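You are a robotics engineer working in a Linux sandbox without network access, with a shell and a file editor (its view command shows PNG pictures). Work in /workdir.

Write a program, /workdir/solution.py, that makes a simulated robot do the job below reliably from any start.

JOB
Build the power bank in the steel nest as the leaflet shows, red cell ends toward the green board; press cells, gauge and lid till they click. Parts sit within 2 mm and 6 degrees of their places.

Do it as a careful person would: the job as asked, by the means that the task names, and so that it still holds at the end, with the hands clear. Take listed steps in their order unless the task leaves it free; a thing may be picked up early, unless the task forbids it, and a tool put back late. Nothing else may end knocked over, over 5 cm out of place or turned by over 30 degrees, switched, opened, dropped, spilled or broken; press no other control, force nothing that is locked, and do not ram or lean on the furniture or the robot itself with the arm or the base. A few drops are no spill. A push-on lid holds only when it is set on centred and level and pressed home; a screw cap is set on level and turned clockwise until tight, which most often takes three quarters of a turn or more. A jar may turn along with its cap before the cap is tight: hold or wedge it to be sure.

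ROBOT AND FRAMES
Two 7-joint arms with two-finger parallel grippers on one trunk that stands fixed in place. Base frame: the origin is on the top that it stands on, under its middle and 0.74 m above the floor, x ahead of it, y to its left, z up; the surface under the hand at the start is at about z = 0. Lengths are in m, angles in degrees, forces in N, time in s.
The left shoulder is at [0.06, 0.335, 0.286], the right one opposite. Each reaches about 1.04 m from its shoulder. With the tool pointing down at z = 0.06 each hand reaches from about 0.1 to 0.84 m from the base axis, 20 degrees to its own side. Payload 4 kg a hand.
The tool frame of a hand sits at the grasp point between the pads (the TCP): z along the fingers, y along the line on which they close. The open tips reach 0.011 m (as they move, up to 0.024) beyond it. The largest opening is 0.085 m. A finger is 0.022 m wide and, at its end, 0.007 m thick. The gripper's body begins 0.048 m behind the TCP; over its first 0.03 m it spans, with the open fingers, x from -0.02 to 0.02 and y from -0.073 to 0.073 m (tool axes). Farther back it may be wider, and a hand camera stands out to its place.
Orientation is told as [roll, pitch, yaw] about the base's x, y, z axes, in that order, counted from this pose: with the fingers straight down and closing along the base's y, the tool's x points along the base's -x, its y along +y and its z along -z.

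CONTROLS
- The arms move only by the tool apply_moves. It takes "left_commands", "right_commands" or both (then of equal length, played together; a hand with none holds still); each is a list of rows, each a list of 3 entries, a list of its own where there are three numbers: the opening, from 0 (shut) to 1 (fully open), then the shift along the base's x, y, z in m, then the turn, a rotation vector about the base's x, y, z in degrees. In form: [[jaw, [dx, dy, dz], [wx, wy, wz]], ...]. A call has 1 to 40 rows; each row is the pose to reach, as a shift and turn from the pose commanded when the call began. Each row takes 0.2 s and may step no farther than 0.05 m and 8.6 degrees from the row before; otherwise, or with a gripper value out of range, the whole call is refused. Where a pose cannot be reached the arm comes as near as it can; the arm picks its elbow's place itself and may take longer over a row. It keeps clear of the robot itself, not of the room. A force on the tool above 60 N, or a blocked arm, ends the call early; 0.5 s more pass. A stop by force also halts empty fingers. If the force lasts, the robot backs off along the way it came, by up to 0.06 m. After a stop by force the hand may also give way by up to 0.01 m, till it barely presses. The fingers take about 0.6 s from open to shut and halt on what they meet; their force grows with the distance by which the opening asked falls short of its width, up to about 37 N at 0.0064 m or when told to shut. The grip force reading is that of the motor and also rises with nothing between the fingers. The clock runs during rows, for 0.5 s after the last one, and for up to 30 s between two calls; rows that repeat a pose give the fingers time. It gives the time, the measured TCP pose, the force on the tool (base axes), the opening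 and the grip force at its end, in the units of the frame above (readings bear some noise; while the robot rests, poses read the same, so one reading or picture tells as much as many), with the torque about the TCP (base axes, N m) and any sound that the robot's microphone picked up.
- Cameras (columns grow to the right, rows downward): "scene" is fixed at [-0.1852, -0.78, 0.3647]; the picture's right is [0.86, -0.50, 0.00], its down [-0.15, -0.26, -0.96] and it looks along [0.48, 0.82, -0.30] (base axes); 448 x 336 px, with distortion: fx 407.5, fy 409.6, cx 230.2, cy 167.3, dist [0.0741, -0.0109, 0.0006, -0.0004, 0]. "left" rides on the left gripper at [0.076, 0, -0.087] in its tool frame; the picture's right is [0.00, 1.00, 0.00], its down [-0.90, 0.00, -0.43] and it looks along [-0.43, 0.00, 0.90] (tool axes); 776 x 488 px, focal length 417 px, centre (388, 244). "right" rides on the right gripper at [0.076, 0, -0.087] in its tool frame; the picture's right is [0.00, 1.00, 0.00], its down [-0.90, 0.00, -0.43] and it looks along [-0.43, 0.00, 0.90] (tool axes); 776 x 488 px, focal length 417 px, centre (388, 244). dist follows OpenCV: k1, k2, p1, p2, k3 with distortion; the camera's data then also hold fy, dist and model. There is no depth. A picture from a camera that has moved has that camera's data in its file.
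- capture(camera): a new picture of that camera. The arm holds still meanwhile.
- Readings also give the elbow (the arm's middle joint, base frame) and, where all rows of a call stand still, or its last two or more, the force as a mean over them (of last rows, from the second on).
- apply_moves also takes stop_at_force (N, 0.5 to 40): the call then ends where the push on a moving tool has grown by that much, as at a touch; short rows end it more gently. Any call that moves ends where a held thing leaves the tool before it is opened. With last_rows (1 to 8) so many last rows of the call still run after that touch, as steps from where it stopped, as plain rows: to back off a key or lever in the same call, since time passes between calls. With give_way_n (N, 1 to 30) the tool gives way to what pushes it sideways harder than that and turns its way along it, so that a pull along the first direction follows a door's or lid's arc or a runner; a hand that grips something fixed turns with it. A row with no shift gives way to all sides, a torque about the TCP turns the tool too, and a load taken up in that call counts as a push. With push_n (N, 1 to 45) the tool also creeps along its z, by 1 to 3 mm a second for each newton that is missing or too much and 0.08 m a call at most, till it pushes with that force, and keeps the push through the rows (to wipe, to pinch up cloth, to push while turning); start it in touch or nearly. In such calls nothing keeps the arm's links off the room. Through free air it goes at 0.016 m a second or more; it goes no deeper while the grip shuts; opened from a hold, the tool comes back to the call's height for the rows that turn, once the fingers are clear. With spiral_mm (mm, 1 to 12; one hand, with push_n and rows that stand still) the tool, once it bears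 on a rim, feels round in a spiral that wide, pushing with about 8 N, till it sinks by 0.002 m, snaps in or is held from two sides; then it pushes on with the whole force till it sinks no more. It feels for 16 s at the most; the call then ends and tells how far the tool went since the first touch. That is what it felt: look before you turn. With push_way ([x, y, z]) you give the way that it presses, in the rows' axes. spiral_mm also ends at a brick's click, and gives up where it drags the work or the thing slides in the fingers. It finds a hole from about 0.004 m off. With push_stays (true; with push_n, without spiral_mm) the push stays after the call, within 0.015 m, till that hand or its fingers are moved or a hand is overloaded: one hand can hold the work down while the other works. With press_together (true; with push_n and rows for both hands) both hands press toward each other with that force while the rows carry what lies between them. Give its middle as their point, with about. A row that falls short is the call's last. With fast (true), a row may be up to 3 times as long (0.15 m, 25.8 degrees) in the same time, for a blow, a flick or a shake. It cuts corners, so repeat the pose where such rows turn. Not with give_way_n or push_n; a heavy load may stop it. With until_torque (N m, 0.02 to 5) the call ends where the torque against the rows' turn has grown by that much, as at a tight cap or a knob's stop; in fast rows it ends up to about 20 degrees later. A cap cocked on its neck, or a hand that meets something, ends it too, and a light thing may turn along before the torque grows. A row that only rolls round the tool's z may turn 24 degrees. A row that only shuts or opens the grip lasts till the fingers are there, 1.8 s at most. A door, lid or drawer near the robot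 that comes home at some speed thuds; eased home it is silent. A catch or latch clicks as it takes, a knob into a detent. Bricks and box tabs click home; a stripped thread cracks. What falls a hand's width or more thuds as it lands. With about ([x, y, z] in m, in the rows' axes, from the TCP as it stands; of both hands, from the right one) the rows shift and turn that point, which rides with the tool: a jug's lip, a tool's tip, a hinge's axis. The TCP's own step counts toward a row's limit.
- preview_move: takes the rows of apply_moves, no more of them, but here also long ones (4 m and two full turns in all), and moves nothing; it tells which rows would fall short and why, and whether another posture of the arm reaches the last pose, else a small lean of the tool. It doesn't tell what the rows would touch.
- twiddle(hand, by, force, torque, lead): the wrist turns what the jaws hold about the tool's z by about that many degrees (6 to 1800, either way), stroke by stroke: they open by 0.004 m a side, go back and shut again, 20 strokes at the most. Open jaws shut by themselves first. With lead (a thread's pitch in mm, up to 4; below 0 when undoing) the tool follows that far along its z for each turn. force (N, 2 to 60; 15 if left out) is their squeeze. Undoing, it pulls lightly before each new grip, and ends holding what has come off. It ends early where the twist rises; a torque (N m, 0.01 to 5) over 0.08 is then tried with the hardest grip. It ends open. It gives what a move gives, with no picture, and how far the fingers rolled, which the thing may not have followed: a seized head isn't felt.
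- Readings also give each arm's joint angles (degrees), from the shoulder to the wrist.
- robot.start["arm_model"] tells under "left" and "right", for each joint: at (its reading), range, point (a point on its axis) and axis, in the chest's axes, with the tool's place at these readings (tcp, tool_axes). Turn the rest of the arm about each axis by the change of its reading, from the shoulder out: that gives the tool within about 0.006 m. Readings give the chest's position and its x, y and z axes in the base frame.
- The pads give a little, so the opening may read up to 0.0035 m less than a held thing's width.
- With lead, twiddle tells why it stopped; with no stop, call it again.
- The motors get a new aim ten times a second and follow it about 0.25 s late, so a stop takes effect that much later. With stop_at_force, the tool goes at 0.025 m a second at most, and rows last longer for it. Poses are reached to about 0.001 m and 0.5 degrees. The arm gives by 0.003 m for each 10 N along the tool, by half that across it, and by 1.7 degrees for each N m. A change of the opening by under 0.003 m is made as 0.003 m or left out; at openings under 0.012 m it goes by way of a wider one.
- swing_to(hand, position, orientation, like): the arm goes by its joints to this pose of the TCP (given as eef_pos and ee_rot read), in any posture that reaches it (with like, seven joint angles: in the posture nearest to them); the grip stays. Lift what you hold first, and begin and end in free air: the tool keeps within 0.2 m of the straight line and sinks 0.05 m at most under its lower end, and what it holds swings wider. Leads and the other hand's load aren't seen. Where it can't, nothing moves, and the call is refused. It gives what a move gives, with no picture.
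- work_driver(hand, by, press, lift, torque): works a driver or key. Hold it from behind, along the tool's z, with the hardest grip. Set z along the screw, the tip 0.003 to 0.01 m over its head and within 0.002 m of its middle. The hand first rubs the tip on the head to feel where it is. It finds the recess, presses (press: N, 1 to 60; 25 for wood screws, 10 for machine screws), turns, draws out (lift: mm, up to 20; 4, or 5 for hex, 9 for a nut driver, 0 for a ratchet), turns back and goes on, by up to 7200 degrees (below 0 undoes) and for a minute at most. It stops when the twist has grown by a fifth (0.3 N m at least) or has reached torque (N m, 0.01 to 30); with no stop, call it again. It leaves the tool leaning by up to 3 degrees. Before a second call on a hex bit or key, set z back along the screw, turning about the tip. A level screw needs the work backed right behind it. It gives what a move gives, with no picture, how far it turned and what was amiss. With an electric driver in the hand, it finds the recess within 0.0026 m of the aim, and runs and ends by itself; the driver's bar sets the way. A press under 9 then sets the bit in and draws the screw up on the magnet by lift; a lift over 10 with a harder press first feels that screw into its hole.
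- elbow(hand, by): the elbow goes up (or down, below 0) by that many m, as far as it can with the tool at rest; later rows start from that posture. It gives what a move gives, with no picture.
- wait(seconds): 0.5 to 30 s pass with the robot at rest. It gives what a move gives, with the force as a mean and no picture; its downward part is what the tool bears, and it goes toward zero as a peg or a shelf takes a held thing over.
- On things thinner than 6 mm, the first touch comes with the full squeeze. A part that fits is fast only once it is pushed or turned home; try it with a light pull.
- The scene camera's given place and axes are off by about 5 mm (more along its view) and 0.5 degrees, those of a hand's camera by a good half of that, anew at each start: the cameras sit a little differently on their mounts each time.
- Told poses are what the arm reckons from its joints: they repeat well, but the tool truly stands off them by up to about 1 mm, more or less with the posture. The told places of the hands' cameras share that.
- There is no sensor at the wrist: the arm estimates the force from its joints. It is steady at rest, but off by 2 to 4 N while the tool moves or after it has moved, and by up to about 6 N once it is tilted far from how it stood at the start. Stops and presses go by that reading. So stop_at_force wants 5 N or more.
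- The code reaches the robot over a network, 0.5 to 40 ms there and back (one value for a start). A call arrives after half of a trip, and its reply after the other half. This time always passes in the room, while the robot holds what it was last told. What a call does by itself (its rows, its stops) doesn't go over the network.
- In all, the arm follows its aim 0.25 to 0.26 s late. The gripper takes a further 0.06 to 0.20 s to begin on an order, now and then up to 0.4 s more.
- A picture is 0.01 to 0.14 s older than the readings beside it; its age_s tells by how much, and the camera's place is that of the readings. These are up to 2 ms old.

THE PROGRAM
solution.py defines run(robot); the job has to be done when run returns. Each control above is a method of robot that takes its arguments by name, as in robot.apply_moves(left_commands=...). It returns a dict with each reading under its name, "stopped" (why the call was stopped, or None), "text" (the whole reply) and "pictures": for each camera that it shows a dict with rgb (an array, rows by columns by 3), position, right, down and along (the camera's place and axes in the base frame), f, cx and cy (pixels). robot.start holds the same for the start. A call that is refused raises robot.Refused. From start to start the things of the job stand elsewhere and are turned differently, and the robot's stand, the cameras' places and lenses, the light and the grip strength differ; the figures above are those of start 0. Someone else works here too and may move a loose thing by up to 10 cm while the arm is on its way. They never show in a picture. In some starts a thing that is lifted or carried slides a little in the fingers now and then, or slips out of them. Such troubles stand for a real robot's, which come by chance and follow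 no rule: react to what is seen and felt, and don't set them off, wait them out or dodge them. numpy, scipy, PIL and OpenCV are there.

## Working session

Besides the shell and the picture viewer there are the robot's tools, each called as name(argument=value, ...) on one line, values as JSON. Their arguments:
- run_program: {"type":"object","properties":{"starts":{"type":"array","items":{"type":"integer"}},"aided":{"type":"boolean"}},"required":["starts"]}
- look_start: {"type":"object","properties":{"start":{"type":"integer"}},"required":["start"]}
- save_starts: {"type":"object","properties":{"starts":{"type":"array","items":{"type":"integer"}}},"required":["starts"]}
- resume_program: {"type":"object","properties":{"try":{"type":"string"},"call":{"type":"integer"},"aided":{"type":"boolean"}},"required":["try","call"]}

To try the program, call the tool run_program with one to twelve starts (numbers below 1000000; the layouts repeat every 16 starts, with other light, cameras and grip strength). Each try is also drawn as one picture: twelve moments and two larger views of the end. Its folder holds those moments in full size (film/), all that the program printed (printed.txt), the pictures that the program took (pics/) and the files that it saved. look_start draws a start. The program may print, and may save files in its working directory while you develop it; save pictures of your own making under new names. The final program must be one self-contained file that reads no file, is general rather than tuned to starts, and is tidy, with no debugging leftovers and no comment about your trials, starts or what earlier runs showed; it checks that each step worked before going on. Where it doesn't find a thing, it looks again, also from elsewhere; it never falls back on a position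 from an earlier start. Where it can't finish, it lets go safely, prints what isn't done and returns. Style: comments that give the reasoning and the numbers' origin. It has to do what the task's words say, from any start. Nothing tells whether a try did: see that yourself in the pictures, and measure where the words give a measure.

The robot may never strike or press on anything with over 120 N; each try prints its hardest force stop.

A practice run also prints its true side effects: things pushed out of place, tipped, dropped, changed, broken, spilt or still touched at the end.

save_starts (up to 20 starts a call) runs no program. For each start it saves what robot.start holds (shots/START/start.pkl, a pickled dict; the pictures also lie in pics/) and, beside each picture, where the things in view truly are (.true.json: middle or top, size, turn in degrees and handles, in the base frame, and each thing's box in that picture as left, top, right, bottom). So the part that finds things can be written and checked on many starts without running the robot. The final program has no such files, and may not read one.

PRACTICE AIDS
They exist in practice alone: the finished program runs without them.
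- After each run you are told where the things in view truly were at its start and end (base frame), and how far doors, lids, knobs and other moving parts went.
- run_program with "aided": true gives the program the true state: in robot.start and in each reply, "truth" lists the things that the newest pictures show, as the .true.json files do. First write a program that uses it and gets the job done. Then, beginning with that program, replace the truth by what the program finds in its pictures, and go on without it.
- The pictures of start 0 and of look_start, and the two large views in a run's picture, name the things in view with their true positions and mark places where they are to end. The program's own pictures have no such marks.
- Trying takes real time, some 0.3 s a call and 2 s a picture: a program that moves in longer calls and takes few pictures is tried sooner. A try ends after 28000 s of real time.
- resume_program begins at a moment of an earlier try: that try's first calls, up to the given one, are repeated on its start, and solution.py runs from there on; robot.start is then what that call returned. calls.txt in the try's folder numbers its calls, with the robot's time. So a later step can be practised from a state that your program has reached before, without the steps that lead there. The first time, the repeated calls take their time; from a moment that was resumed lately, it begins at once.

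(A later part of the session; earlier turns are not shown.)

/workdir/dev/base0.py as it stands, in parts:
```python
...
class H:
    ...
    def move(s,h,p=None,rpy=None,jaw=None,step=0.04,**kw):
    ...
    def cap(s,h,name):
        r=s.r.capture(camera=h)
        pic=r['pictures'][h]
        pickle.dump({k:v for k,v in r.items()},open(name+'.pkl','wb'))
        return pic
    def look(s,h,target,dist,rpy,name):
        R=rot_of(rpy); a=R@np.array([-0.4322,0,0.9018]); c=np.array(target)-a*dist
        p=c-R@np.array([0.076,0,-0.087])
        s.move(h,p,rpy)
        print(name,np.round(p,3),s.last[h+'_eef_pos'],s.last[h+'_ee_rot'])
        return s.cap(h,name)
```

View /workdir/pics/leaf.png

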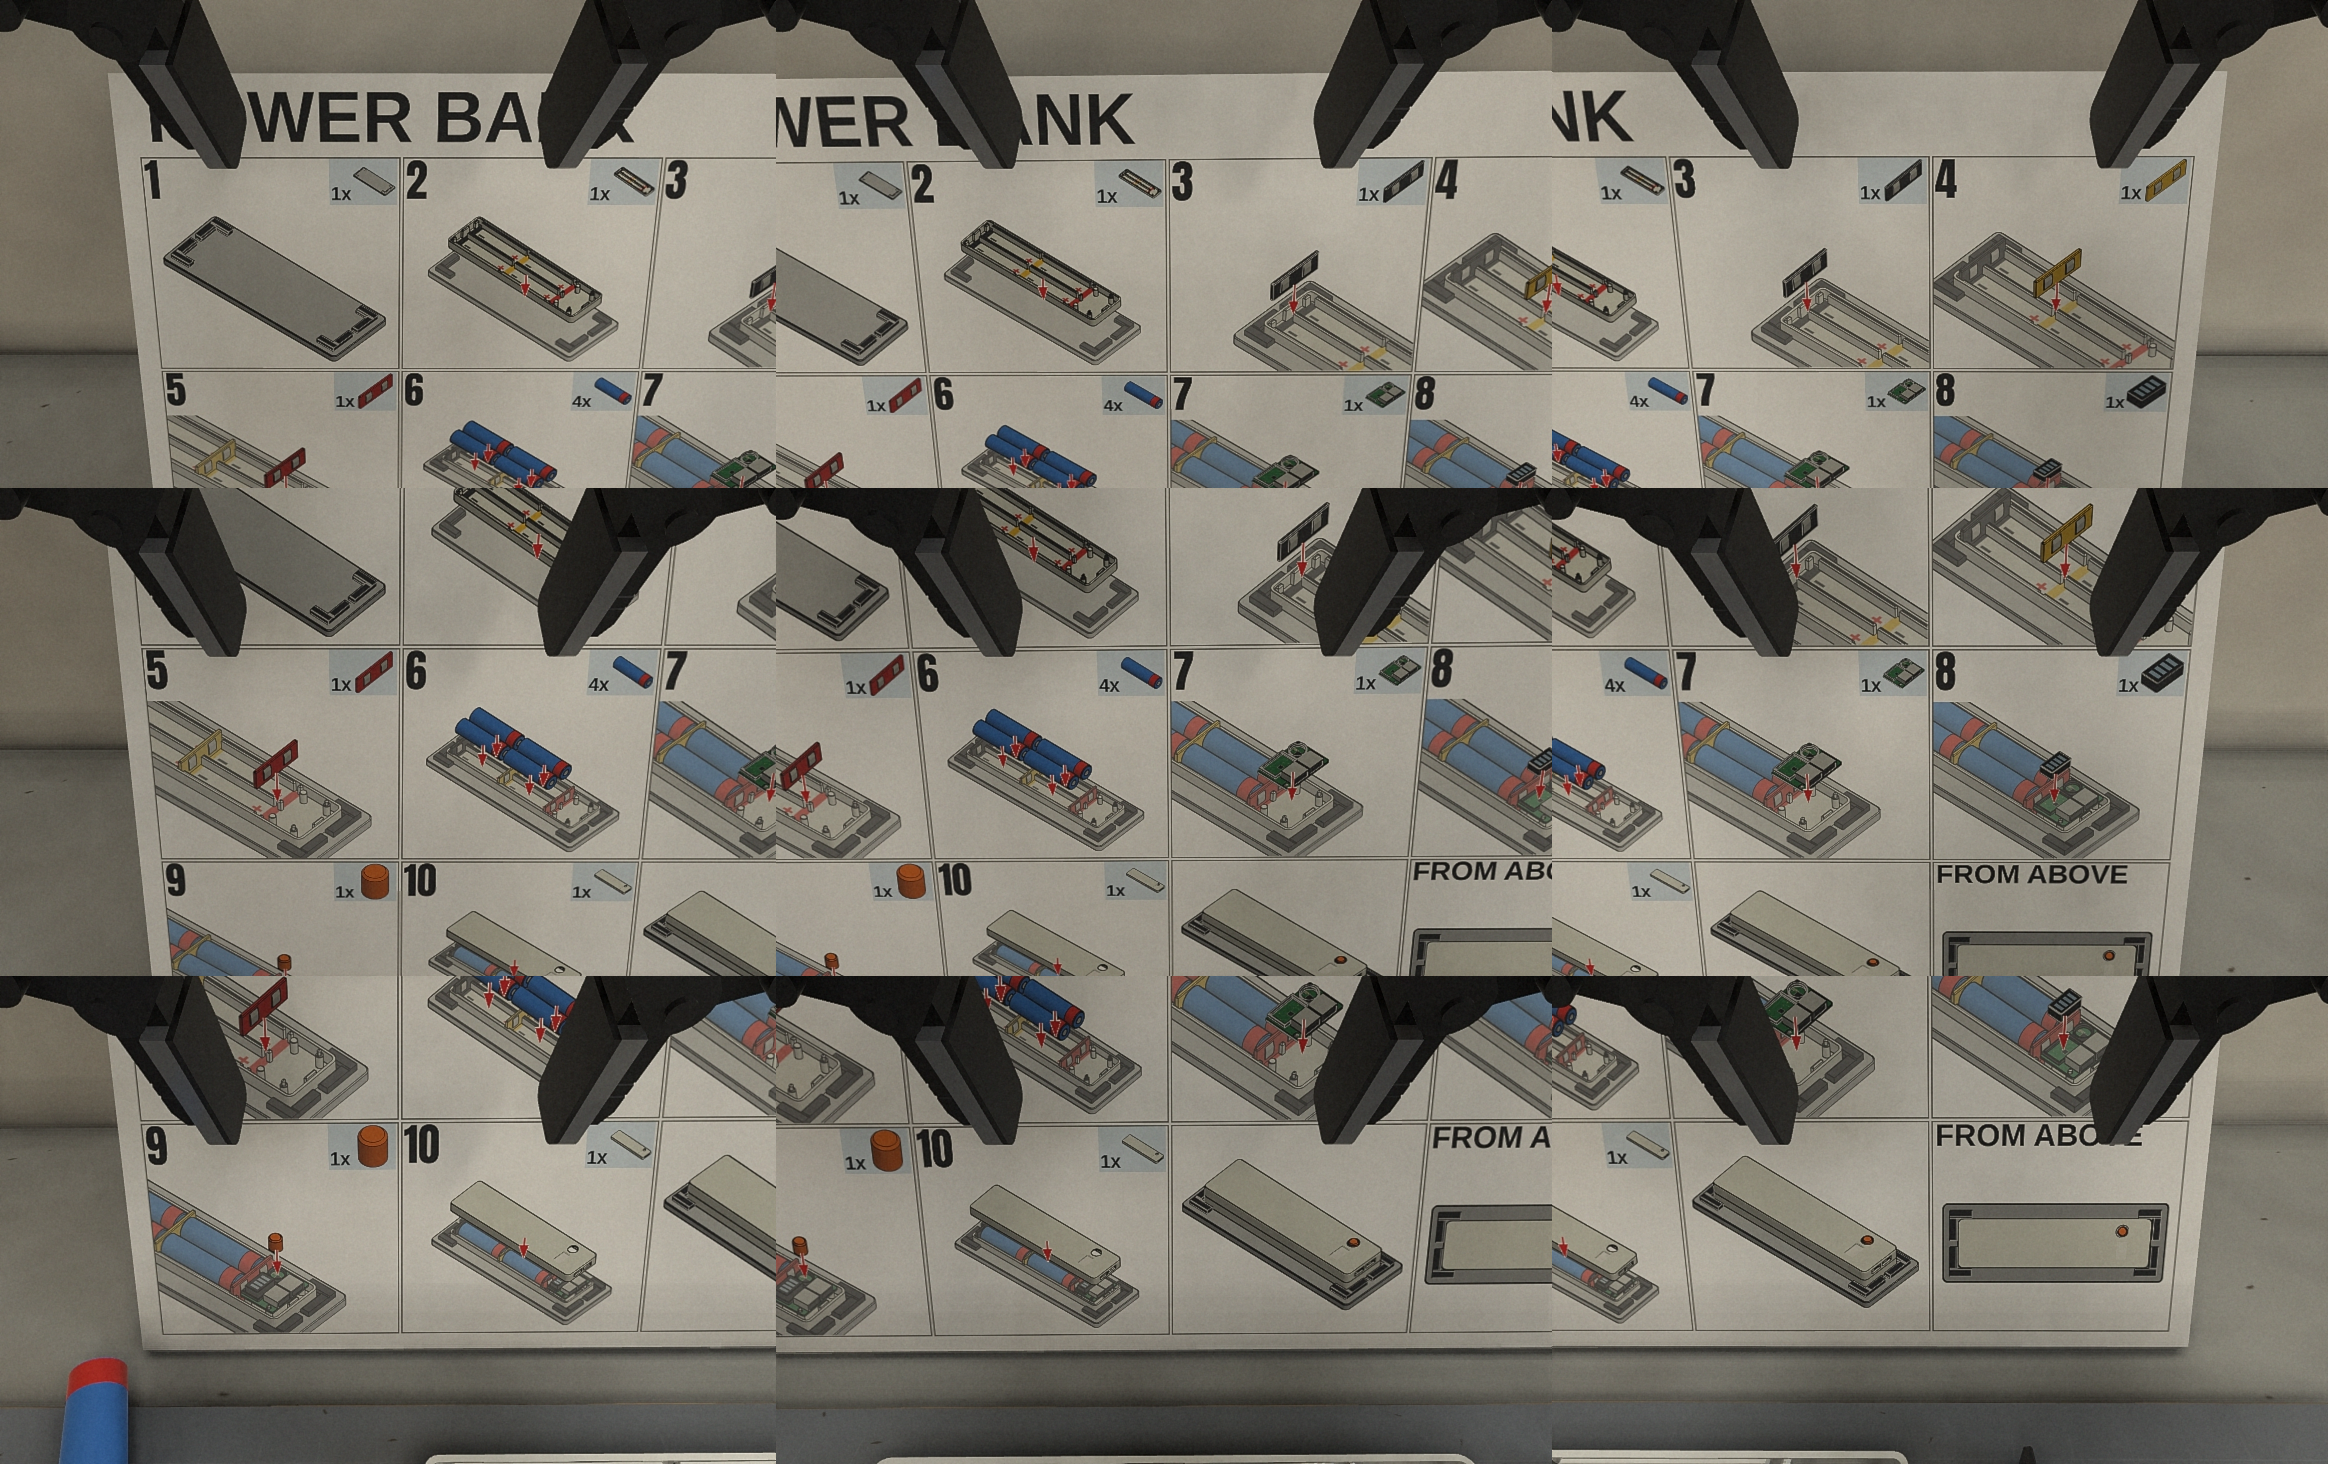

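```bash
cd /workdir; python3 -c "
import pickle,cv2,numpy as np
W=cv2.imread('pics/leaf.png')
def c(x,y,w=280,h=215): return cv2.resize(W[y:y+h,x:x+w],None,fx=2.4,fy=2.4,interpolation=cv2.INTER_CUBIC)
A=np.vstack([np.hstack([c(395,155),c(1160,155),c(1925,155)]),np.hstack([c(135,645),c(1160,645),c(1925,645)]),np.hstack([c(135,1120),c(1160,1120),c(1925,1120)])])
cv2.imwrite('pics/leafz.png',np.clip(A*1.5,0,255).astype(np.uint8))
"
cat dev/base0.py > solution.py; cat >> solution.py <<'EOF'
def run(robot):
    h=H(robot)
    h.move('left',[0.35,0.35,0.3])
    h.move('right',[0.33,-0.2,0.25])
    # camera straight down: pitch +25.6
    h.look('right',[0.30,-0.064,0.01],0.42,[0,25.6,0],'over')
    h.look('right',[0.305,-0.064,0.015],0.17,[0,25.6,0],'nest0')
    h.look('right',[0.305,-0.14,0.015],0.16,[0,0,0],'nest1')
    h.look('right',[0.305,0.01,0.015],0.16,[0,0,0],'nest2')
    h.look('right',[0.411,-0.064,0.015],0.17,[0,25.6,0],'shell0')
    h.look('right',[0.411,-0.125,0.015],0.14,[0,25.6,0],'shell1')
    h.look('right',[0.411,-0.0,0.015],0.14,[0,25.6,0],'shell2')
    h.look('right',[0.411,-0.0,0.015],0.145,[0,0,0],'shell3')
    h.look('right',[0.411,-0.13,0.015],0.145,[0,0,0],'shell4')
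    h.look('right',[0.258,-0.25,0.02],0.14,[0,25.6,0],'pcb0')
    h.look('right',[0.258,-0.25,0.02],0.145,[0,0,0],'pcb1')
    h.look('right',[0.258,-0.25,0.02],0.145,[0,0,90],'pcb2')
    h.look('right',[0.208,-0.12,0.02],0.145,[0,0,90],'lid0')
    h.look('right',[0.208,-0.064,0.02],0.17,[0,25.6,0],'lid1')
EOF
```

```text
(no output)
```

View /workdir/pics/leafz.png

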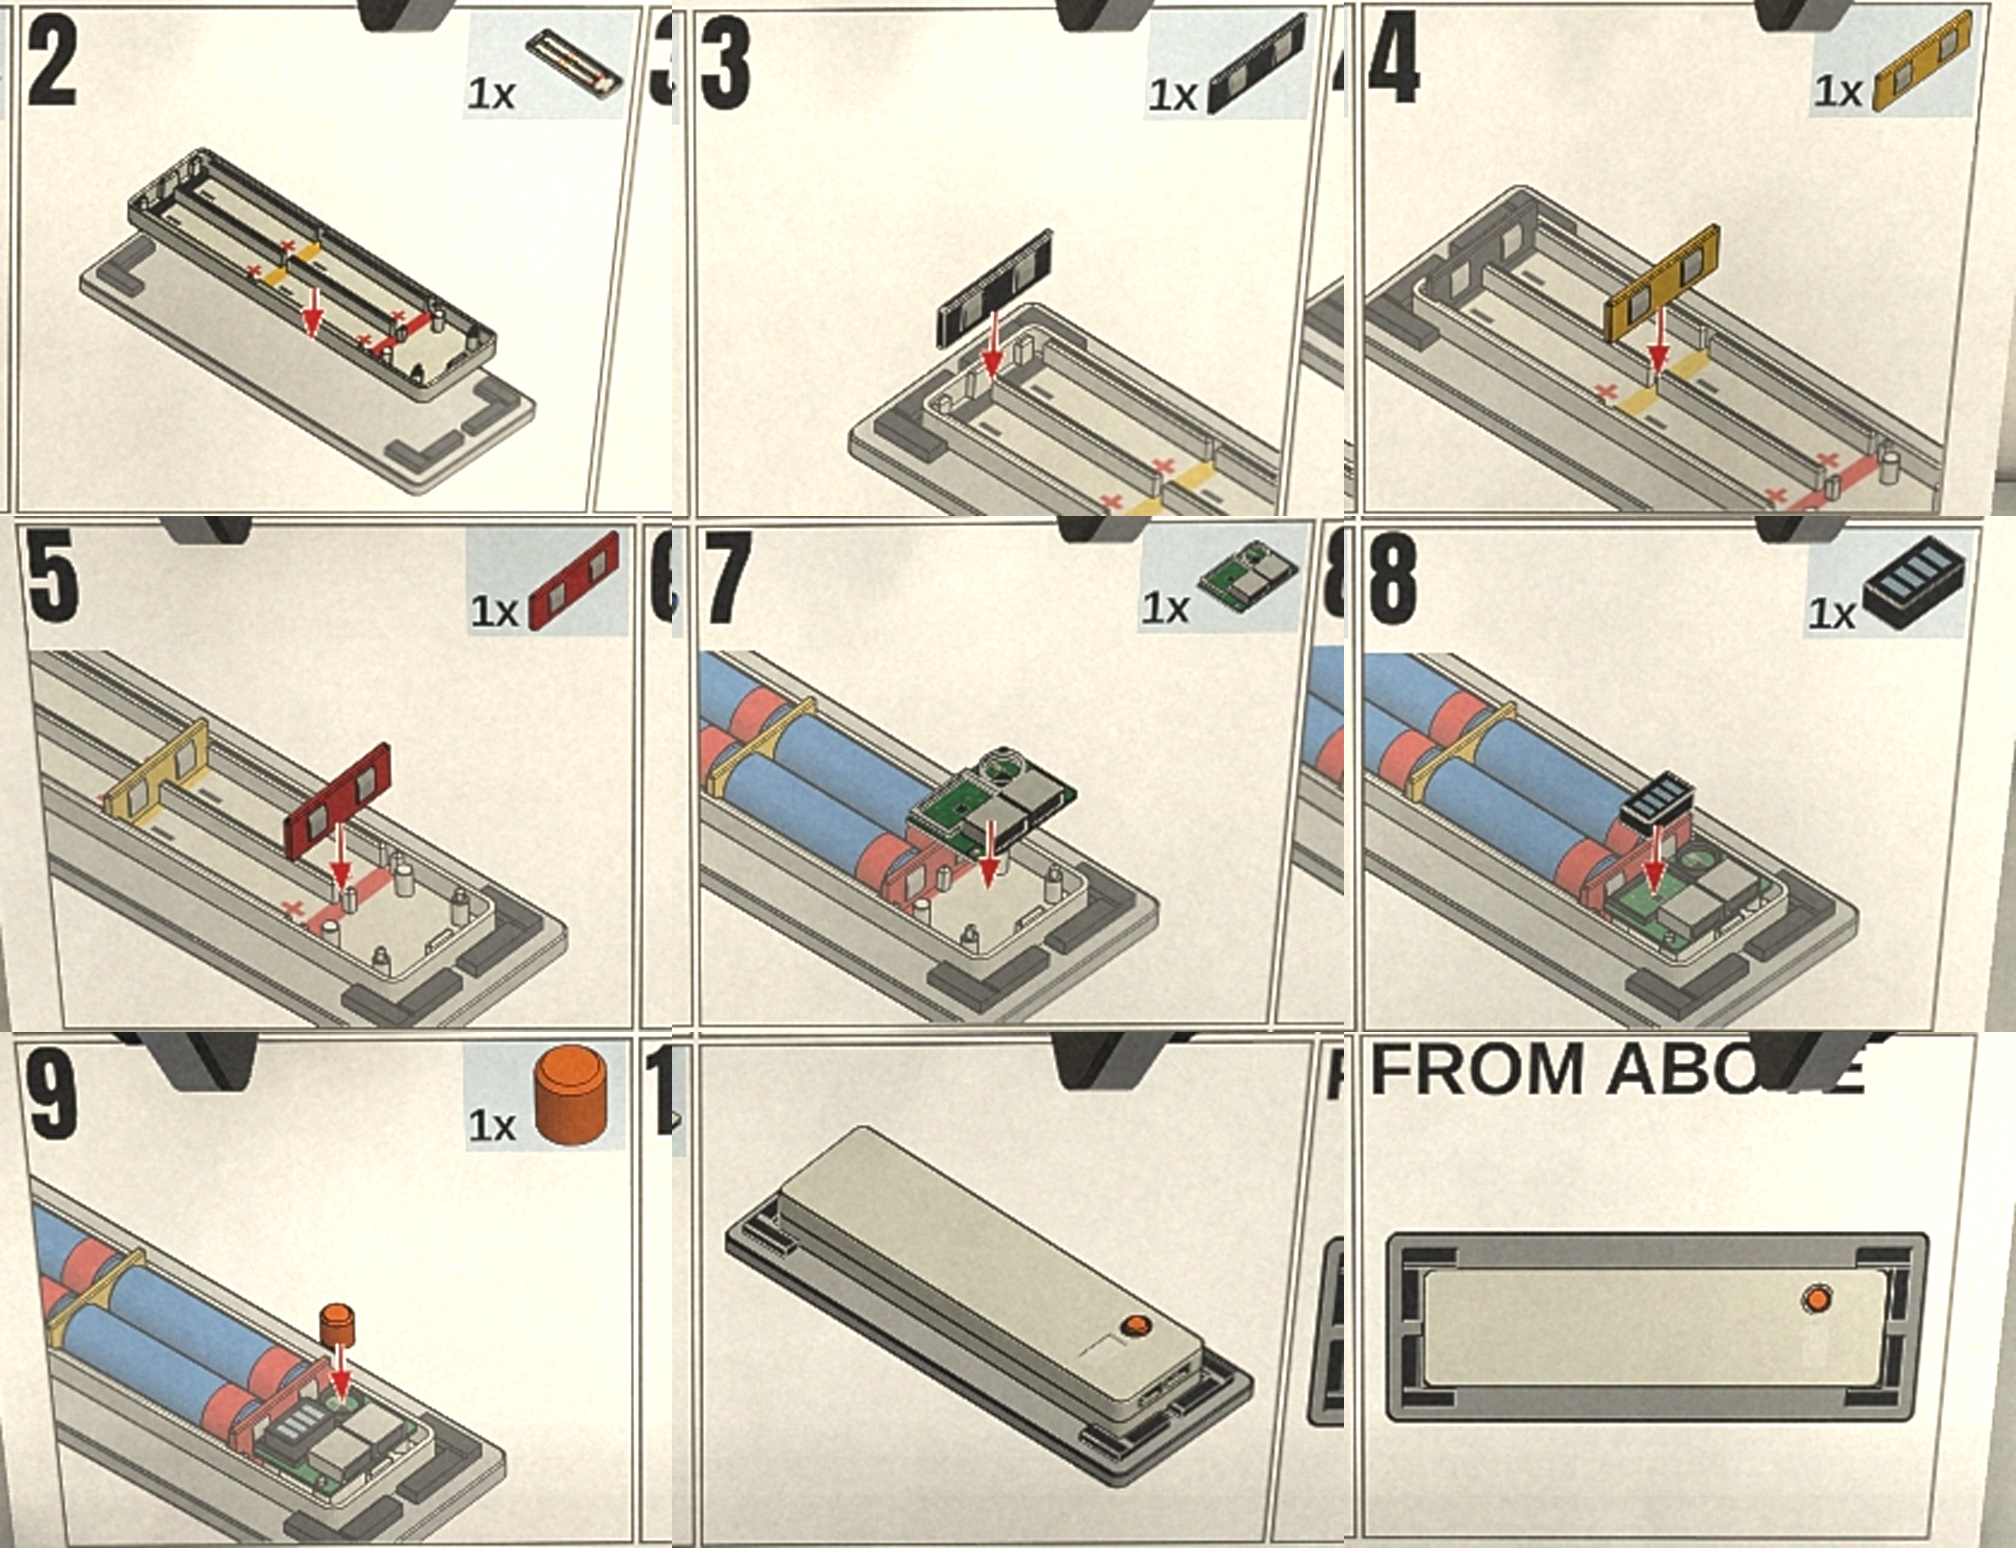

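run_program(starts=[2], aided=true)

```text
start 2: the program ran to its end; ended at 30 s after 30 calls; force stops 0; side effects: none; picture: runs/004_start2/film.png
truly, at the start (base frame, m): power bank shell middle [0.411, -0.064, 0.016], turned -90.0 degrees; black contact plate middle [0.413, -0.198, 0.017], turned 96.0 degrees; yellow contact plate middle [0.392, 0.076, 0.017], turned -42.0 degrees; red contact plate middle [0.208, -0.239, 0.017], turned -175.0 degrees; charger board middle [0.258, -0.229, 0.02], turned 0.0 degrees; push button middle [0.249, -0.292, 0.014], turned 81.0 degrees; round cell middle [0.437, 0.136, 0.017], turned 25.0 degrees; round cell middle [0.349, 0.131, 0.017], turned 90.0 degrees; round cell middle [0.289, 0.131, 0.017], turned 90.0 degrees; round cell middle [0.129, 0.133, 0.009], turned -58.0 degrees; charge gauge middle [0.288, -0.299, 0.02], turned -90.0 degrees; power bank lid middle [0.208, -0.064, 0.014], turned -90.0 degrees; power bank leaflet middle [0.58, -0.064, 0.133], turned -90.0 degrees; assembly nest middle [0.305, -0.064, 0.015], turned -90.0 degrees; battery job board middle [0.313, -0.064, 0.008], turned -90.0 degrees
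truly, at the end (base frame, m): power bank shell middle [0.411, -0.064, 0.016], turned -90.0 degrees; black contact plate middle [0.413, -0.198, 0.017], turned 96.0 degrees; yellow contact plate middle [0.392, 0.076, 0.017], turned -42.0 degrees; red contact plate middle [0.208, -0.239, 0.017], turned -175.0 degrees; charger board middle [0.258, -0.229, 0.02], turned 0.0 degrees; push button middle [0.249, -0.292, 0.014], turned 81.0 degrees; round cell middle [0.437, 0.136, 0.017], turned 25.0 degrees; round cell middle [0.349, 0.131, 0.017], turned 90.0 degrees; round cell middle [0.289, 0.131, 0.017], turned 90.0 degrees; round cell middle [0.129, 0.133, 0.009], turned -58.0 degrees; charge gauge middle [0.288, -0.299, 0.02], turned -90.0 degrees; power bank lid middle [0.208, -0.064, 0.014], turned -90.0 degrees; assembly nest middle [0.305, -0.064, 0.015], turned -90.0 degrees; battery job board middle [0.313, -0.064, 0.008], turned -90.0 degrees; power bank leaflet middle [0.58, -0.064, 0.133], turned -90.0 degrees
over [ 0.331 -0.064  0.319] [0.3313, -0.0633, 0.3196] [-0.2, 25.9, -0.2]
nest0 [ 0.336 -0.064  0.074] [0.3357, -0.0642, 0.0732] [0.5, 25.7, 0.2]
nest1 [ 0.312 -0.14   0.072] [0.3128, -0.1403, 0.0722] [0.1, -0.3, 0.0]
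nest2 [0.312 0.01  0.072] [0.3112, 0.0104, 0.0723] [-0.3, 0.1, -0.1]
shell0 [ 0.442 -0.064  0.074] [0.4415, -0.0637, 0.0741] [0.3, 25.6, 0.4]
shell1 [ 0.442 -0.125  0.044] [0.4417, -0.1252, 0.0437] [-0.1, 25.7, -0.2]
shell2 [ 0.442 -0.     0.044] [0.4429, 0.0007, 0.0434] [-0.4, 25.7, -0.2]
shell3 [ 0.424 -0.     0.059] [0.4237, -0.0014, 0.0587] [0.4, -0.1, -0.1]
shell4 [ 0.424 -0.13   0.059] [0.4249, -0.1304, 0.0597] [0.0, -0.1, 0.0]
pcb0 [ 0.289 -0.25   0.049] [0.2884, -0.249, 0.0482] [0.5, 25.6, 0.2]
pcb1 [ 0.271 -0.25   0.064] [0.2713, -0.2498, 0.0637] [-0.4, -0.1, -0.1]
pcb2 [ 0.258 -0.237  0.064] [0.258, -0.2376, 0.0632] [-0.2, 0.1, 90.2]
lid0 [ 0.208 -0.107  0.064] [0.2092, -0.1065, 0.0645] [0.0, 0.1, 89.9]
lid1 [ 0.239 -0.064  0.079] [0.238, -0.064, 0.0783] [0.0, 25.6, 0.0]
```

```bash
cd /workdir; cat > dev/mont.py <<'EOF'
import pickle,cv2,numpy as np,sys
def load(d,n):
    r=pickle.load(open(f'{d}/{n}.pkl','rb')); return list(r['pictures'].values())[0]
if __name__=='__main__':
    d=sys.argv[1]; names=sys.argv[3:]; c=int(sys.argv[2])
    ims=[load(d,n)['rgb'][::-1,::-1].copy() for n in names]
    for i,n in zip(ims,names): cv2.putText(i,n,(5,480),0,0.6,(255,255,0),2)
    while len(ims)%c: ims.append(ims[0]*0)
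    cv2.imwrite('/workdir/pics/m.png',np.vstack([np.hstack(ims[i:i+c]) for i in range(0,len(ims),c)])[...,::-1])
EOF
python3 dev/mont.py runs/004_start2 2 over nest0 nest1 shell0 shell1 shell2; cp pics/m.png pics/m1.png;  python3 dev/mont.py runs/004_start2 2 shell3 pcb0 pcb1 pcb2 lid0 lid1
```

```text
(no output)
```

View /workdir/pics/m1.png

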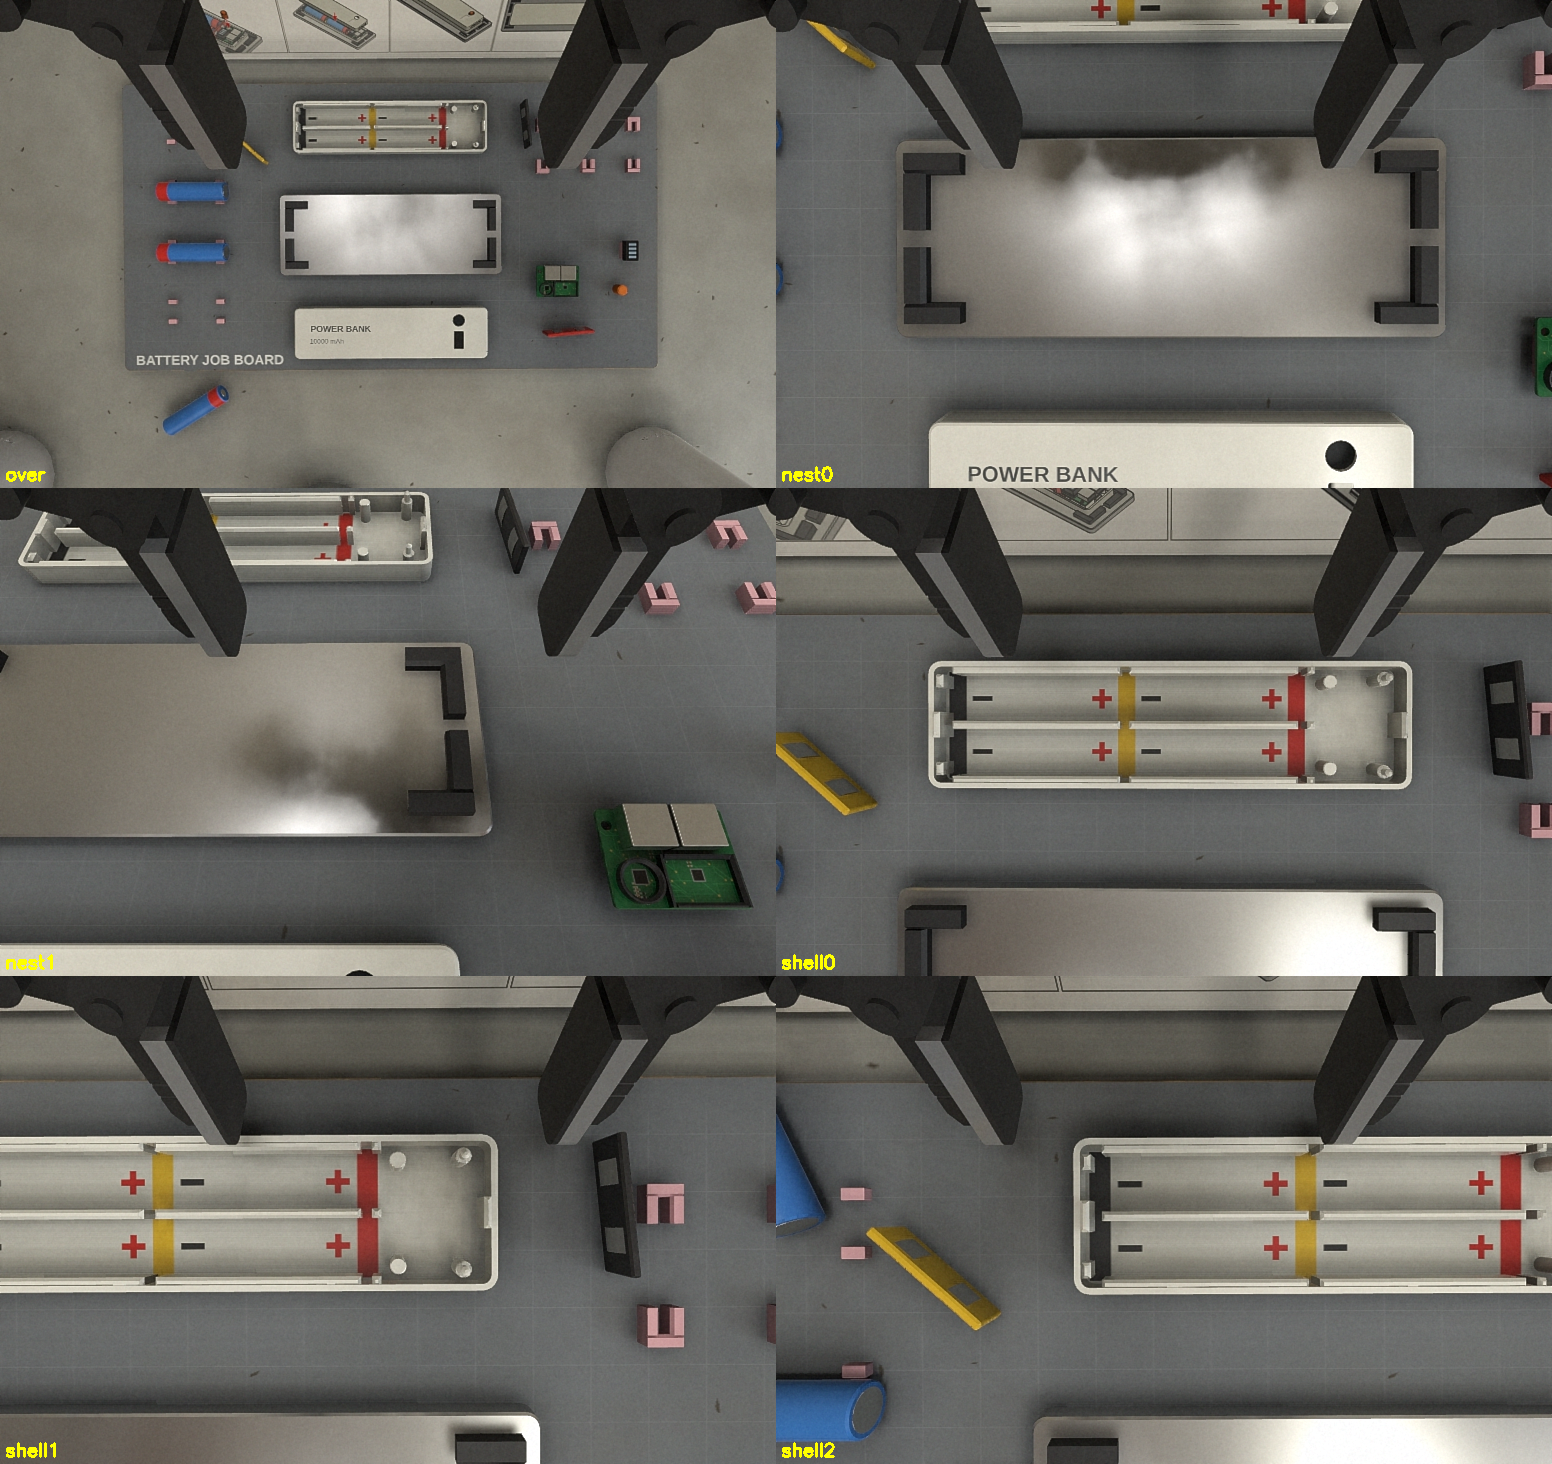

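View /workdir/pics/m.png

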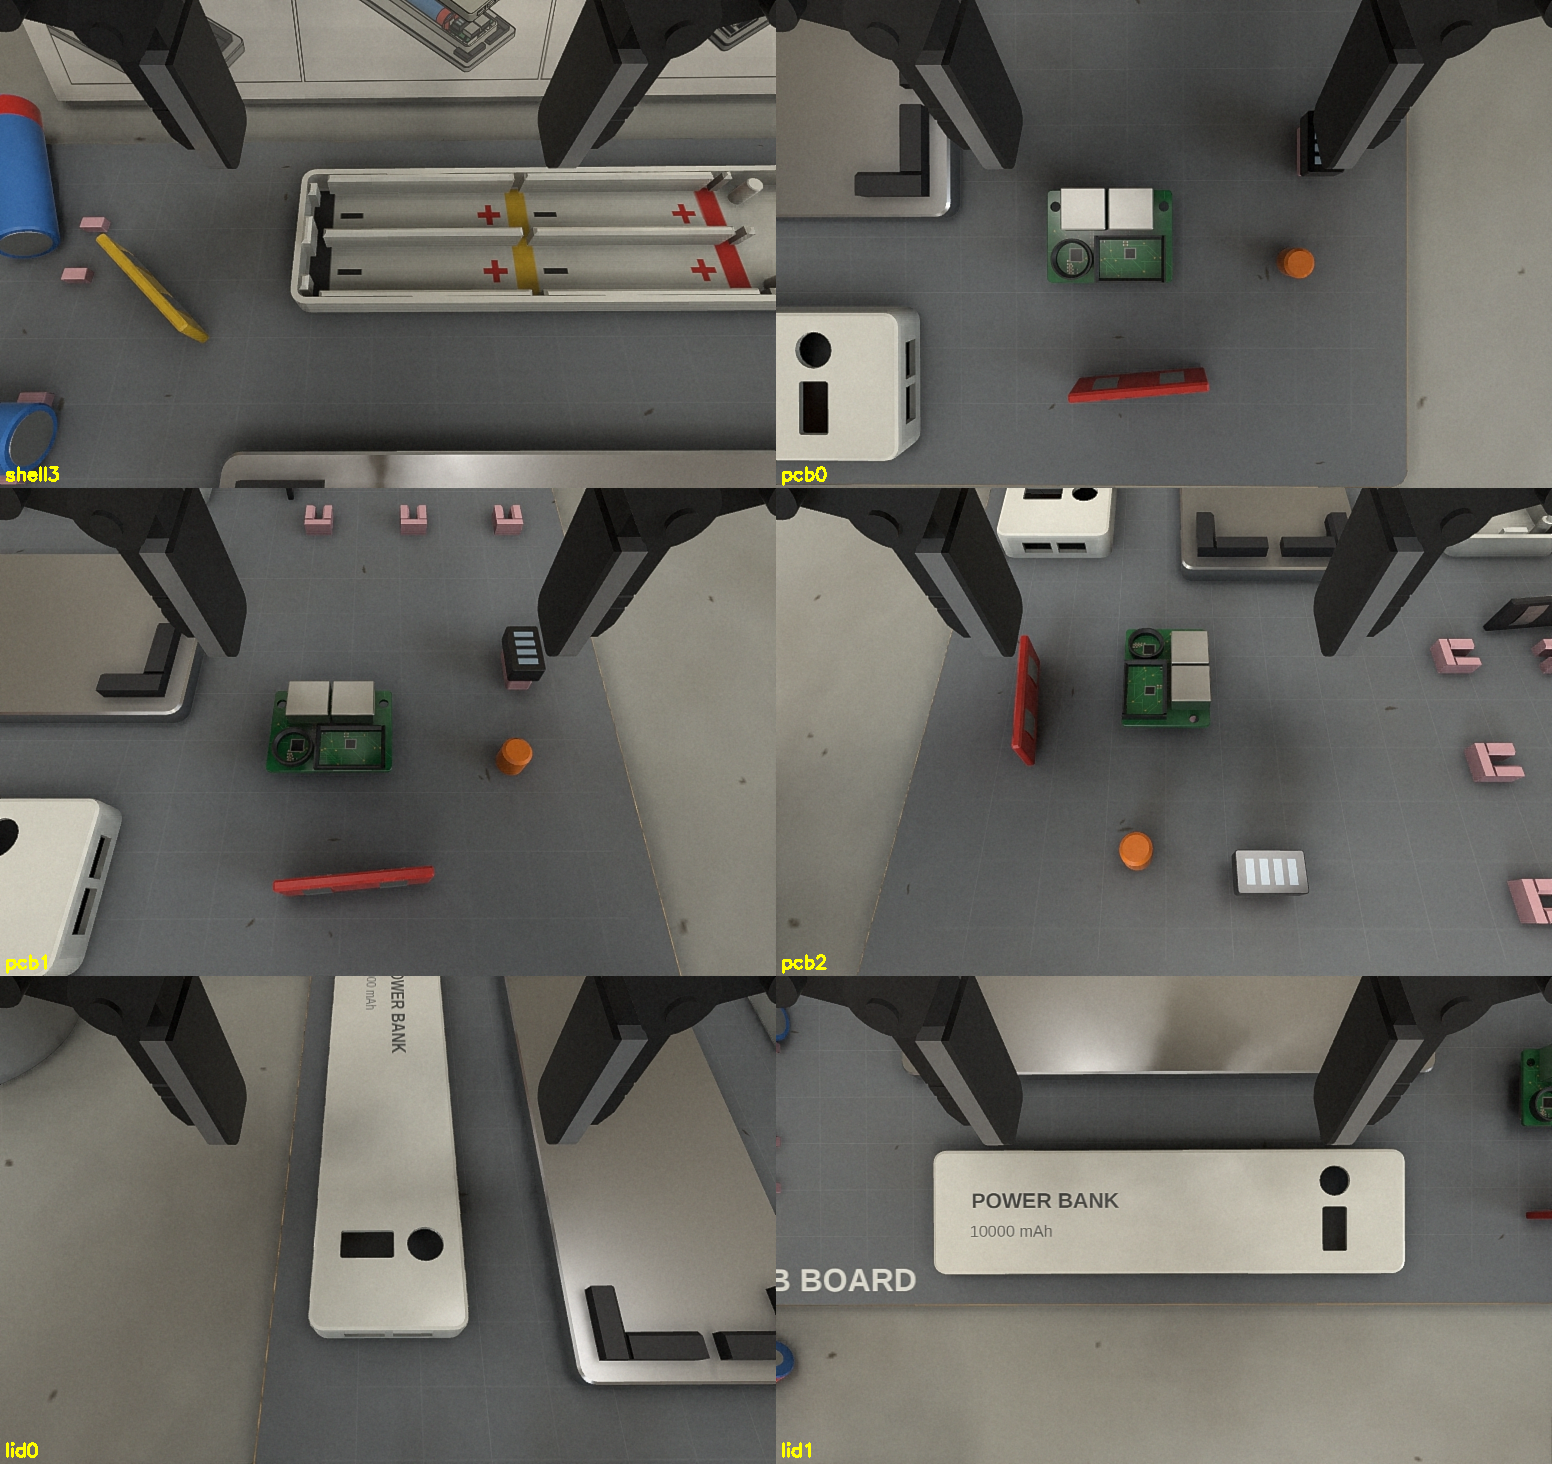

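```bash
cd /workdir; cat dev/base0.py > solution.py; cat >> solution.py <<'EOF'
def run(robot):
    h=H(robot)
    h.move('left',[0.35,0.35,0.3])
    h.move('right',[0.3,-0.42,0.2])
    for j in (1,0.6,0.3,0.12,0.0):
        h.move('right',jaw=j); h.move('right',jaw=j); print(j,h.last['right_opening'],h.last['right_grasp_force']); h.cap('right',f'jaw{int(j*100)}')
    h.move('right',jaw=1)
    h.move('right',[0.33,-0.2,0.2],[0,30,0])
    for n,t,d in (('pcb',[0.258,-0.229,0.02],0.075),('gauge',[0.272,-0.297,0.018],0.075),('red',[0.208,-0.239,0.017],0.08),('nestA',[0.305,-0.15,0.018],0.08),('nestB',[0.305,0.02,0.018],0.08)):
        h.look('right',t,d,[0,55,0],n+'_a')
    h.move('right',[0.33,-0.1,0.2],[0,30,0])
    for yaw,s in ((-90,'b'),(90,'c'),(180,'d')):
        if yaw==180: h.move('right',[0.33,-0.1,0.2],[0,30,135])
        else: h.move('right',[0.33,-0.1,0.2],[0,30,yaw])
        L=[('shA',[0.411,-0.135,0.016],0.075),('shB',[0.411,-0.06,0.016],0.075),('shC',[0.411,0.015,0.016],0.075)]
        if yaw!=180: L+=[('nestB',[0.305,0.02,0.018],0.08),('lid',[0.208,-0.135,0.018],0.08),('pcb',[0.258,-0.229,0.02],0.075),('gauge',[0.272,-0.297,0.018],0.075)]
        for n,t,d in L:
            if yaw==180: h.look('right',t,0.1,[0,45,yaw],n+'_'+s)
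            else: h.look('right',t,d,[0,55,yaw],n+'_'+s)
        h.move('right',[0.3,-0.1,0.2],[0,30,yaw])
        if yaw==-90: h.move('right',[0.3,-0.1,0.2],[0,30,0])
        if yaw==90: break
EOF
```

```text
(no output)
```

run_program(starts=[2])

```text
start 2: the program ran to its end; ended at 56 s after 63 calls; force stops 14, the hardest at 101 N; side effects: none; picture: runs/005_start2/film.png
truly, at the start (base frame, m): power bank shell middle [0.411, -0.064, 0.016], turned -90.0 degrees; black contact plate middle [0.413, -0.198, 0.017], turned 96.0 degrees; yellow contact plate middle [0.392, 0.076, 0.017], turned -42.0 degrees; red contact plate middle [0.208, -0.239, 0.017], turned -175.0 degrees; charger board middle [0.258, -0.229, 0.02], turned 0.0 degrees; push button middle [0.249, -0.292, 0.014], turned 81.0 degrees; round cell middle [0.437, 0.136, 0.017], turned 25.0 degrees; round cell middle [0.349, 0.131, 0.017], turned 90.0 degrees; round cell middle [0.289, 0.131, 0.017], turned 90.0 degrees; round cell middle [0.129, 0.133, 0.009], turned -58.0 degrees; charge gauge middle [0.288, -0.299, 0.02], turned -90.0 degrees; power bank lid middle [0.208, -0.064, 0.014], turned -90.0 degrees; power bank leaflet middle [0.58, -0.064, 0.133], turned -90.0 degrees; assembly nest middle [0.305, -0.064, 0.015], turned -90.0 degrees; battery job board middle [0.313, -0.064, 0.008], turned -90.0 degrees
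truly, at the end (base frame, m): power bank shell middle [0.247, -0.116, 0.016], turned -83.0 degrees; black contact plate middle [0.405, -0.203, 0.01], turned -17.0 degrees; yellow contact plate middle [0.384, 0.062, 0.017], turned -42.0 degrees; red contact plate middle [0.206, -0.256, 0.01], turned -180.0 degrees; charger board middle [0.248, -0.242, 0.02], turned 1.0 degrees; push button middle [0.239, -0.305, 0.014], turned 81.0 degrees; round cell middle [0.433, 0.116, 0.017], turned 25.0 degrees; round cell middle [0.341, 0.117, 0.017], turned 90.0 degrees; round cell middle [0.281, 0.118, 0.017], turned 90.0 degrees; round cell middle [0.129, 0.133, 0.009], turned -58.0 degrees; charge gauge middle [0.278, -0.314, 0.02], turned -91.0 degrees; power bank lid middle [0.113, -0.094, 0.006], turned -83.0 degrees; battery job board middle [0.304, -0.078, 0.008], turned -90.0 degrees; assembly nest middle [0.182, -0.125, 0.015], turned -83.0 degrees; power bank leaflet middle [0.603, -0.043, 0.133], turned -90.0 degrees
he tool passed its limit at 63 N (the readings are from after the stop); the commanded pose is now the measured one
shC_b [ 0.411  0.006 -0.031] [0.4034, -0.102, 0.0229] [-0.2, 52.6, -88.9]
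STOP stopped in row 3 (right hand): the force on the tool passed its limit at 73 N (the readings are from after the stop); the commanded pose is now the measured one
nestB_b [ 0.305  0.008 -0.024] [0.3876, -0.0819, 0.0234] [0.5, 52.6, -88.9]
STOP stopped in row 3 (right hand): the force on the tool passed its limit at 84 N (the readings are from after the stop); the commanded pose is now the measured one
lid_b [ 0.208 -0.147 -0.024] [0.3534, -0.0935, 0.0248] [6.3, 55.2, -86.3]
STOP stopped in row 3 (right hand): the force on the tool passed its limit at 101 N (the readings are from after the stop); the commanded pose is now the measured one
pcb_b [ 0.258 -0.238 -0.027] [0.3159, -0.1419, 0.0234] [3.9, 56.2, -87.7]
STOP stopped in row 3 (right hand): the force on the tool passed its limit at 84 N (the readings are from after the stop); the commanded pose is now the measured one
gauge_b [ 0.272 -0.306 -0.029] [0.3157, -0.1624, 0.0253] [3.3, 57.5, -87.3]
STOP stopped in row 7 (right hand): the force on the tool passed its limit at 80 N (the readings are from after the stop); the commanded pose is now the measured one
shA_c [ 0.411 -0.126 -0.031] [0.398, -0.1167, 0.0253] [3.3, 54.0, 92.5]
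shB_c [ 0.411 -0.051 -0.031] [0.4041, -0.1069, 0.0237] [1.2, 56.4, 90.2]
STOP stopped in row 2 (right hand): the force on the tool passed its limit at 75 N (the readings are from after the stop); the commanded pose is now the measured one
shC_c [ 0.411  0.024 -0.031] [0.4049, -0.1053, 0.0237] [1.8, 56.5, 91.2]
nestB_c [ 0.305  0.032 -0.024] [0.405, -0.1053, 0.0237] [1.8, 56.5, 91.2]
STOP stopped in row 6 (right hand): the force on the tool passed its limit at 62 N (the readings are from after the stop); the commanded pose is now the measured one
lid_c [ 0.208 -0.123 -0.024] [0.308, -0.1149, 0.0246] [-9.0, 57.5, 85.4]
STOP stopped in row 3 (right hand): the force on the tool passed its limit at 84 N (the readings are from after the stop); the commanded pose is now the measured one
pcb_c [ 0.258 -0.22  -0.027] [0.3007, -0.1309, 0.0236] [-6.9, 54.3, 85.4]
STOP stopped in row 4 (right hand): the force on the tool passed its limit at 69 N (the readings are from after the stop); the commanded pose is now the measured one
gauge_c [ 0.272 -0.288 -0.029] [0.2971, -0.1706, 0.0223] [-5.1, 52.8, 86.6]
```

```bash
cd /workdir; python3 - <<'EOF'
s=open('dev/base0.py').read()
s=s.replace("        s.move(h,p,rpy)\n        print(name,np.round(p,3),s.last[h+'_eef_pos'],s.last[h+'_ee_rot'])\n","""        hull=np.array([[x,y,z] for x in (-.011,.011) for y in (-.05,.05) for z in (0.012,)]+[[.1,y,z] for y in (-.025,.025) for z in (-.075,-.11)])
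        low=(p+hull@R.T)[:,2].min()
        if low<0.034: p[2]+=0.034-low
        s.move(h,p,rpy); s.move(h)
""")
open('dev/base0.py','w').write(s)
EOF
cat dev/base0.py > solution.py; cat >> solution.py <<'EOF'
def run(robot):
    h=H(robot)
    h.move('left',[0.35,0.35,0.3])
    h.move('right',[0.3,-0.42,0.2])
    for j in (1,0.6,0.3,0.12,0.0):
        h.move('right',jaw=j); h.move('right',jaw=j); print(j,h.last['right_opening'],h.last['right_grasp_force']); h.cap('right',f'jaw{int(j*100)}')
    h.move('right',jaw=1)
    h.move('right',[0.33,-0.2,0.12],[0,0,0])
    L=[('shA',[0.411,-0.135,0.016]),('shB',[0.411,-0.06,0.016]),('shC',[0.411,0.015,0.016]),('nestB',[0.305,0.02,0.018]),('lid',[0.208,-0.145,0.018]),('pcb',[0.258,-0.229,0.02]),('gauge',[0.272,-0.297,0.018])]
    for n,t in L: h.look('right',np.array(t)+[0.03,0,0],0.12,[0,5,0],n+'_v')
    for yaw,s in ((-90,'b'),(0,'a'),(90,'c')):
        h.move('right',[0.3,-0.15,0.12],[0,0,yaw])
        f=np.array([np.cos(np.radians(yaw)),np.sin(np.radians(yaw)),0])
        for n,t in L:
            if yaw==0 and n.startswith('sh'): continue
            h.look('right',np.array(t)+0.02*f,0.10,[0,-18,yaw],n+'_'+s)
EOF
```

```text
(no output)
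```

run_program(starts=[2], aided=true)

```text
start 2: the program ran to its end; ended at 81 s after 97 calls; force stops 0; side effects: none; picture: runs/006_start2/film.png
truly, at the start (base frame, m): power bank shell middle [0.411, -0.064, 0.016], turned -90.0 degrees; black contact plate middle [0.413, -0.198, 0.017], turned 96.0 degrees; yellow contact plate middle [0.392, 0.076, 0.017], turned -42.0 degrees; red contact plate middle [0.208, -0.239, 0.017], turned -175.0 degrees; charger board middle [0.258, -0.229, 0.02], turned 0.0 degrees; push button middle [0.249, -0.292, 0.014], turned 81.0 degrees; round cell middle [0.437, 0.136, 0.017], turned 25.0 degrees; round cell middle [0.349, 0.131, 0.017], turned 90.0 degrees; round cell middle [0.289, 0.131, 0.017], turned 90.0 degrees; round cell middle [0.129, 0.133, 0.009], turned -58.0 degrees; charge gauge middle [0.288, -0.299, 0.02], turned -90.0 degrees; power bank lid middle [0.208, -0.064, 0.014], turned -90.0 degrees; power bank leaflet middle [0.58, -0.064, 0.133], turned -90.0 degrees; assembly nest middle [0.305, -0.064, 0.015], turned -90.0 degrees; battery job board middle [0.313, -0.064, 0.008], turned -90.0 degrees
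truly, at the end (base frame, m): power bank shell middle [0.411, -0.064, 0.016], turned -90.0 degrees; black contact plate middle [0.413, -0.198, 0.017], turned 96.0 degrees; yellow contact plate middle [0.392, 0.076, 0.017], turned -42.0 degrees; red contact plate middle [0.208, -0.239, 0.017], turned -175.0 degrees; charger board middle [0.258, -0.229, 0.02], turned 0.0 degrees; push button middle [0.249, -0.292, 0.014], turned 81.0 degrees; round cell middle [0.437, 0.136, 0.017], turned 25.0 degrees; round cell middle [0.349, 0.131, 0.017], turned 90.0 degrees; round cell middle [0.289, 0.131, 0.017], turned 90.0 degrees; round cell middle [0.129, 0.133, 0.009], turned -58.0 degrees; charge gauge middle [0.288, -0.299, 0.02], turned -90.0 degrees; power bank lid middle [0.208, -0.064, 0.014], turned -90.0 degrees; assembly nest middle [0.305, -0.064, 0.015], turned -90.0 degrees; battery job board middle [0.313, -0.064, 0.008], turned -90.0 degrees; power bank leaflet middle [0.58, -0.064, 0.133], turned -90.0 degrees
1 0.0853 0.1
0.6 0.0512 0.1
0.3 0.0252 0.1
0.12 0.0101 0.1
0.0 0.0 26.9
```

```bash
cd /workdir; cat > dev/crop.py <<'EOF'
import sys,cv2,numpy as np
sys.path.insert(0,'/workdir/dev')
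from mont import load
def proj(p,X):
    d=np.asarray(X)-p['position']; z=d@p['along']
    return np.stack([p['cx']+p['f']*(d@p['right'])/z,p['cy']+p['f']*(d@p['down'])/z],-1)
def crop(p,X,half,out=500,gain=1.2):
    u,v=proj(p,X); z=(np.asarray(X)-p['position'])@p['along']; r=half*p['f']/z
    s=out/(2*r); M=np.array([[-s,0,out/2+s*u],[0,-s,out/2+s*v]])
    return np.clip(cv2.warpAffine(p['rgb'],M,(out,out),flags=cv2.INTER_CUBIC)*gain,0,255).astype(np.uint8)
def sheet(ims,c,name='m'):
    while len(ims)%c: ims.append(ims[0]*0)
    cv2.imwrite(f'/workdir/pics/{name}.png',np.vstack([np.hstack(ims[i:i+c]) for i in range(0,len(ims),c)])[...,::-1])
EOF
python3 - <<'EOF'
import sys; sys.path.insert(0,'/workdir/dev')
from crop import *
d='/workdir/runs/006_start2'
ims=[]
for n,t in [('shA',[0.411,-0.132,0.016]),('shB',[0.411,-0.056,0.016]),('shC',[0.411,0.012,0.016])]:
    for s in 'vbc': ims.append(crop(load(d,n+'_'+s),t,0.034,600))
sheet(ims,3)
EOF
```

```text
(no output)
```

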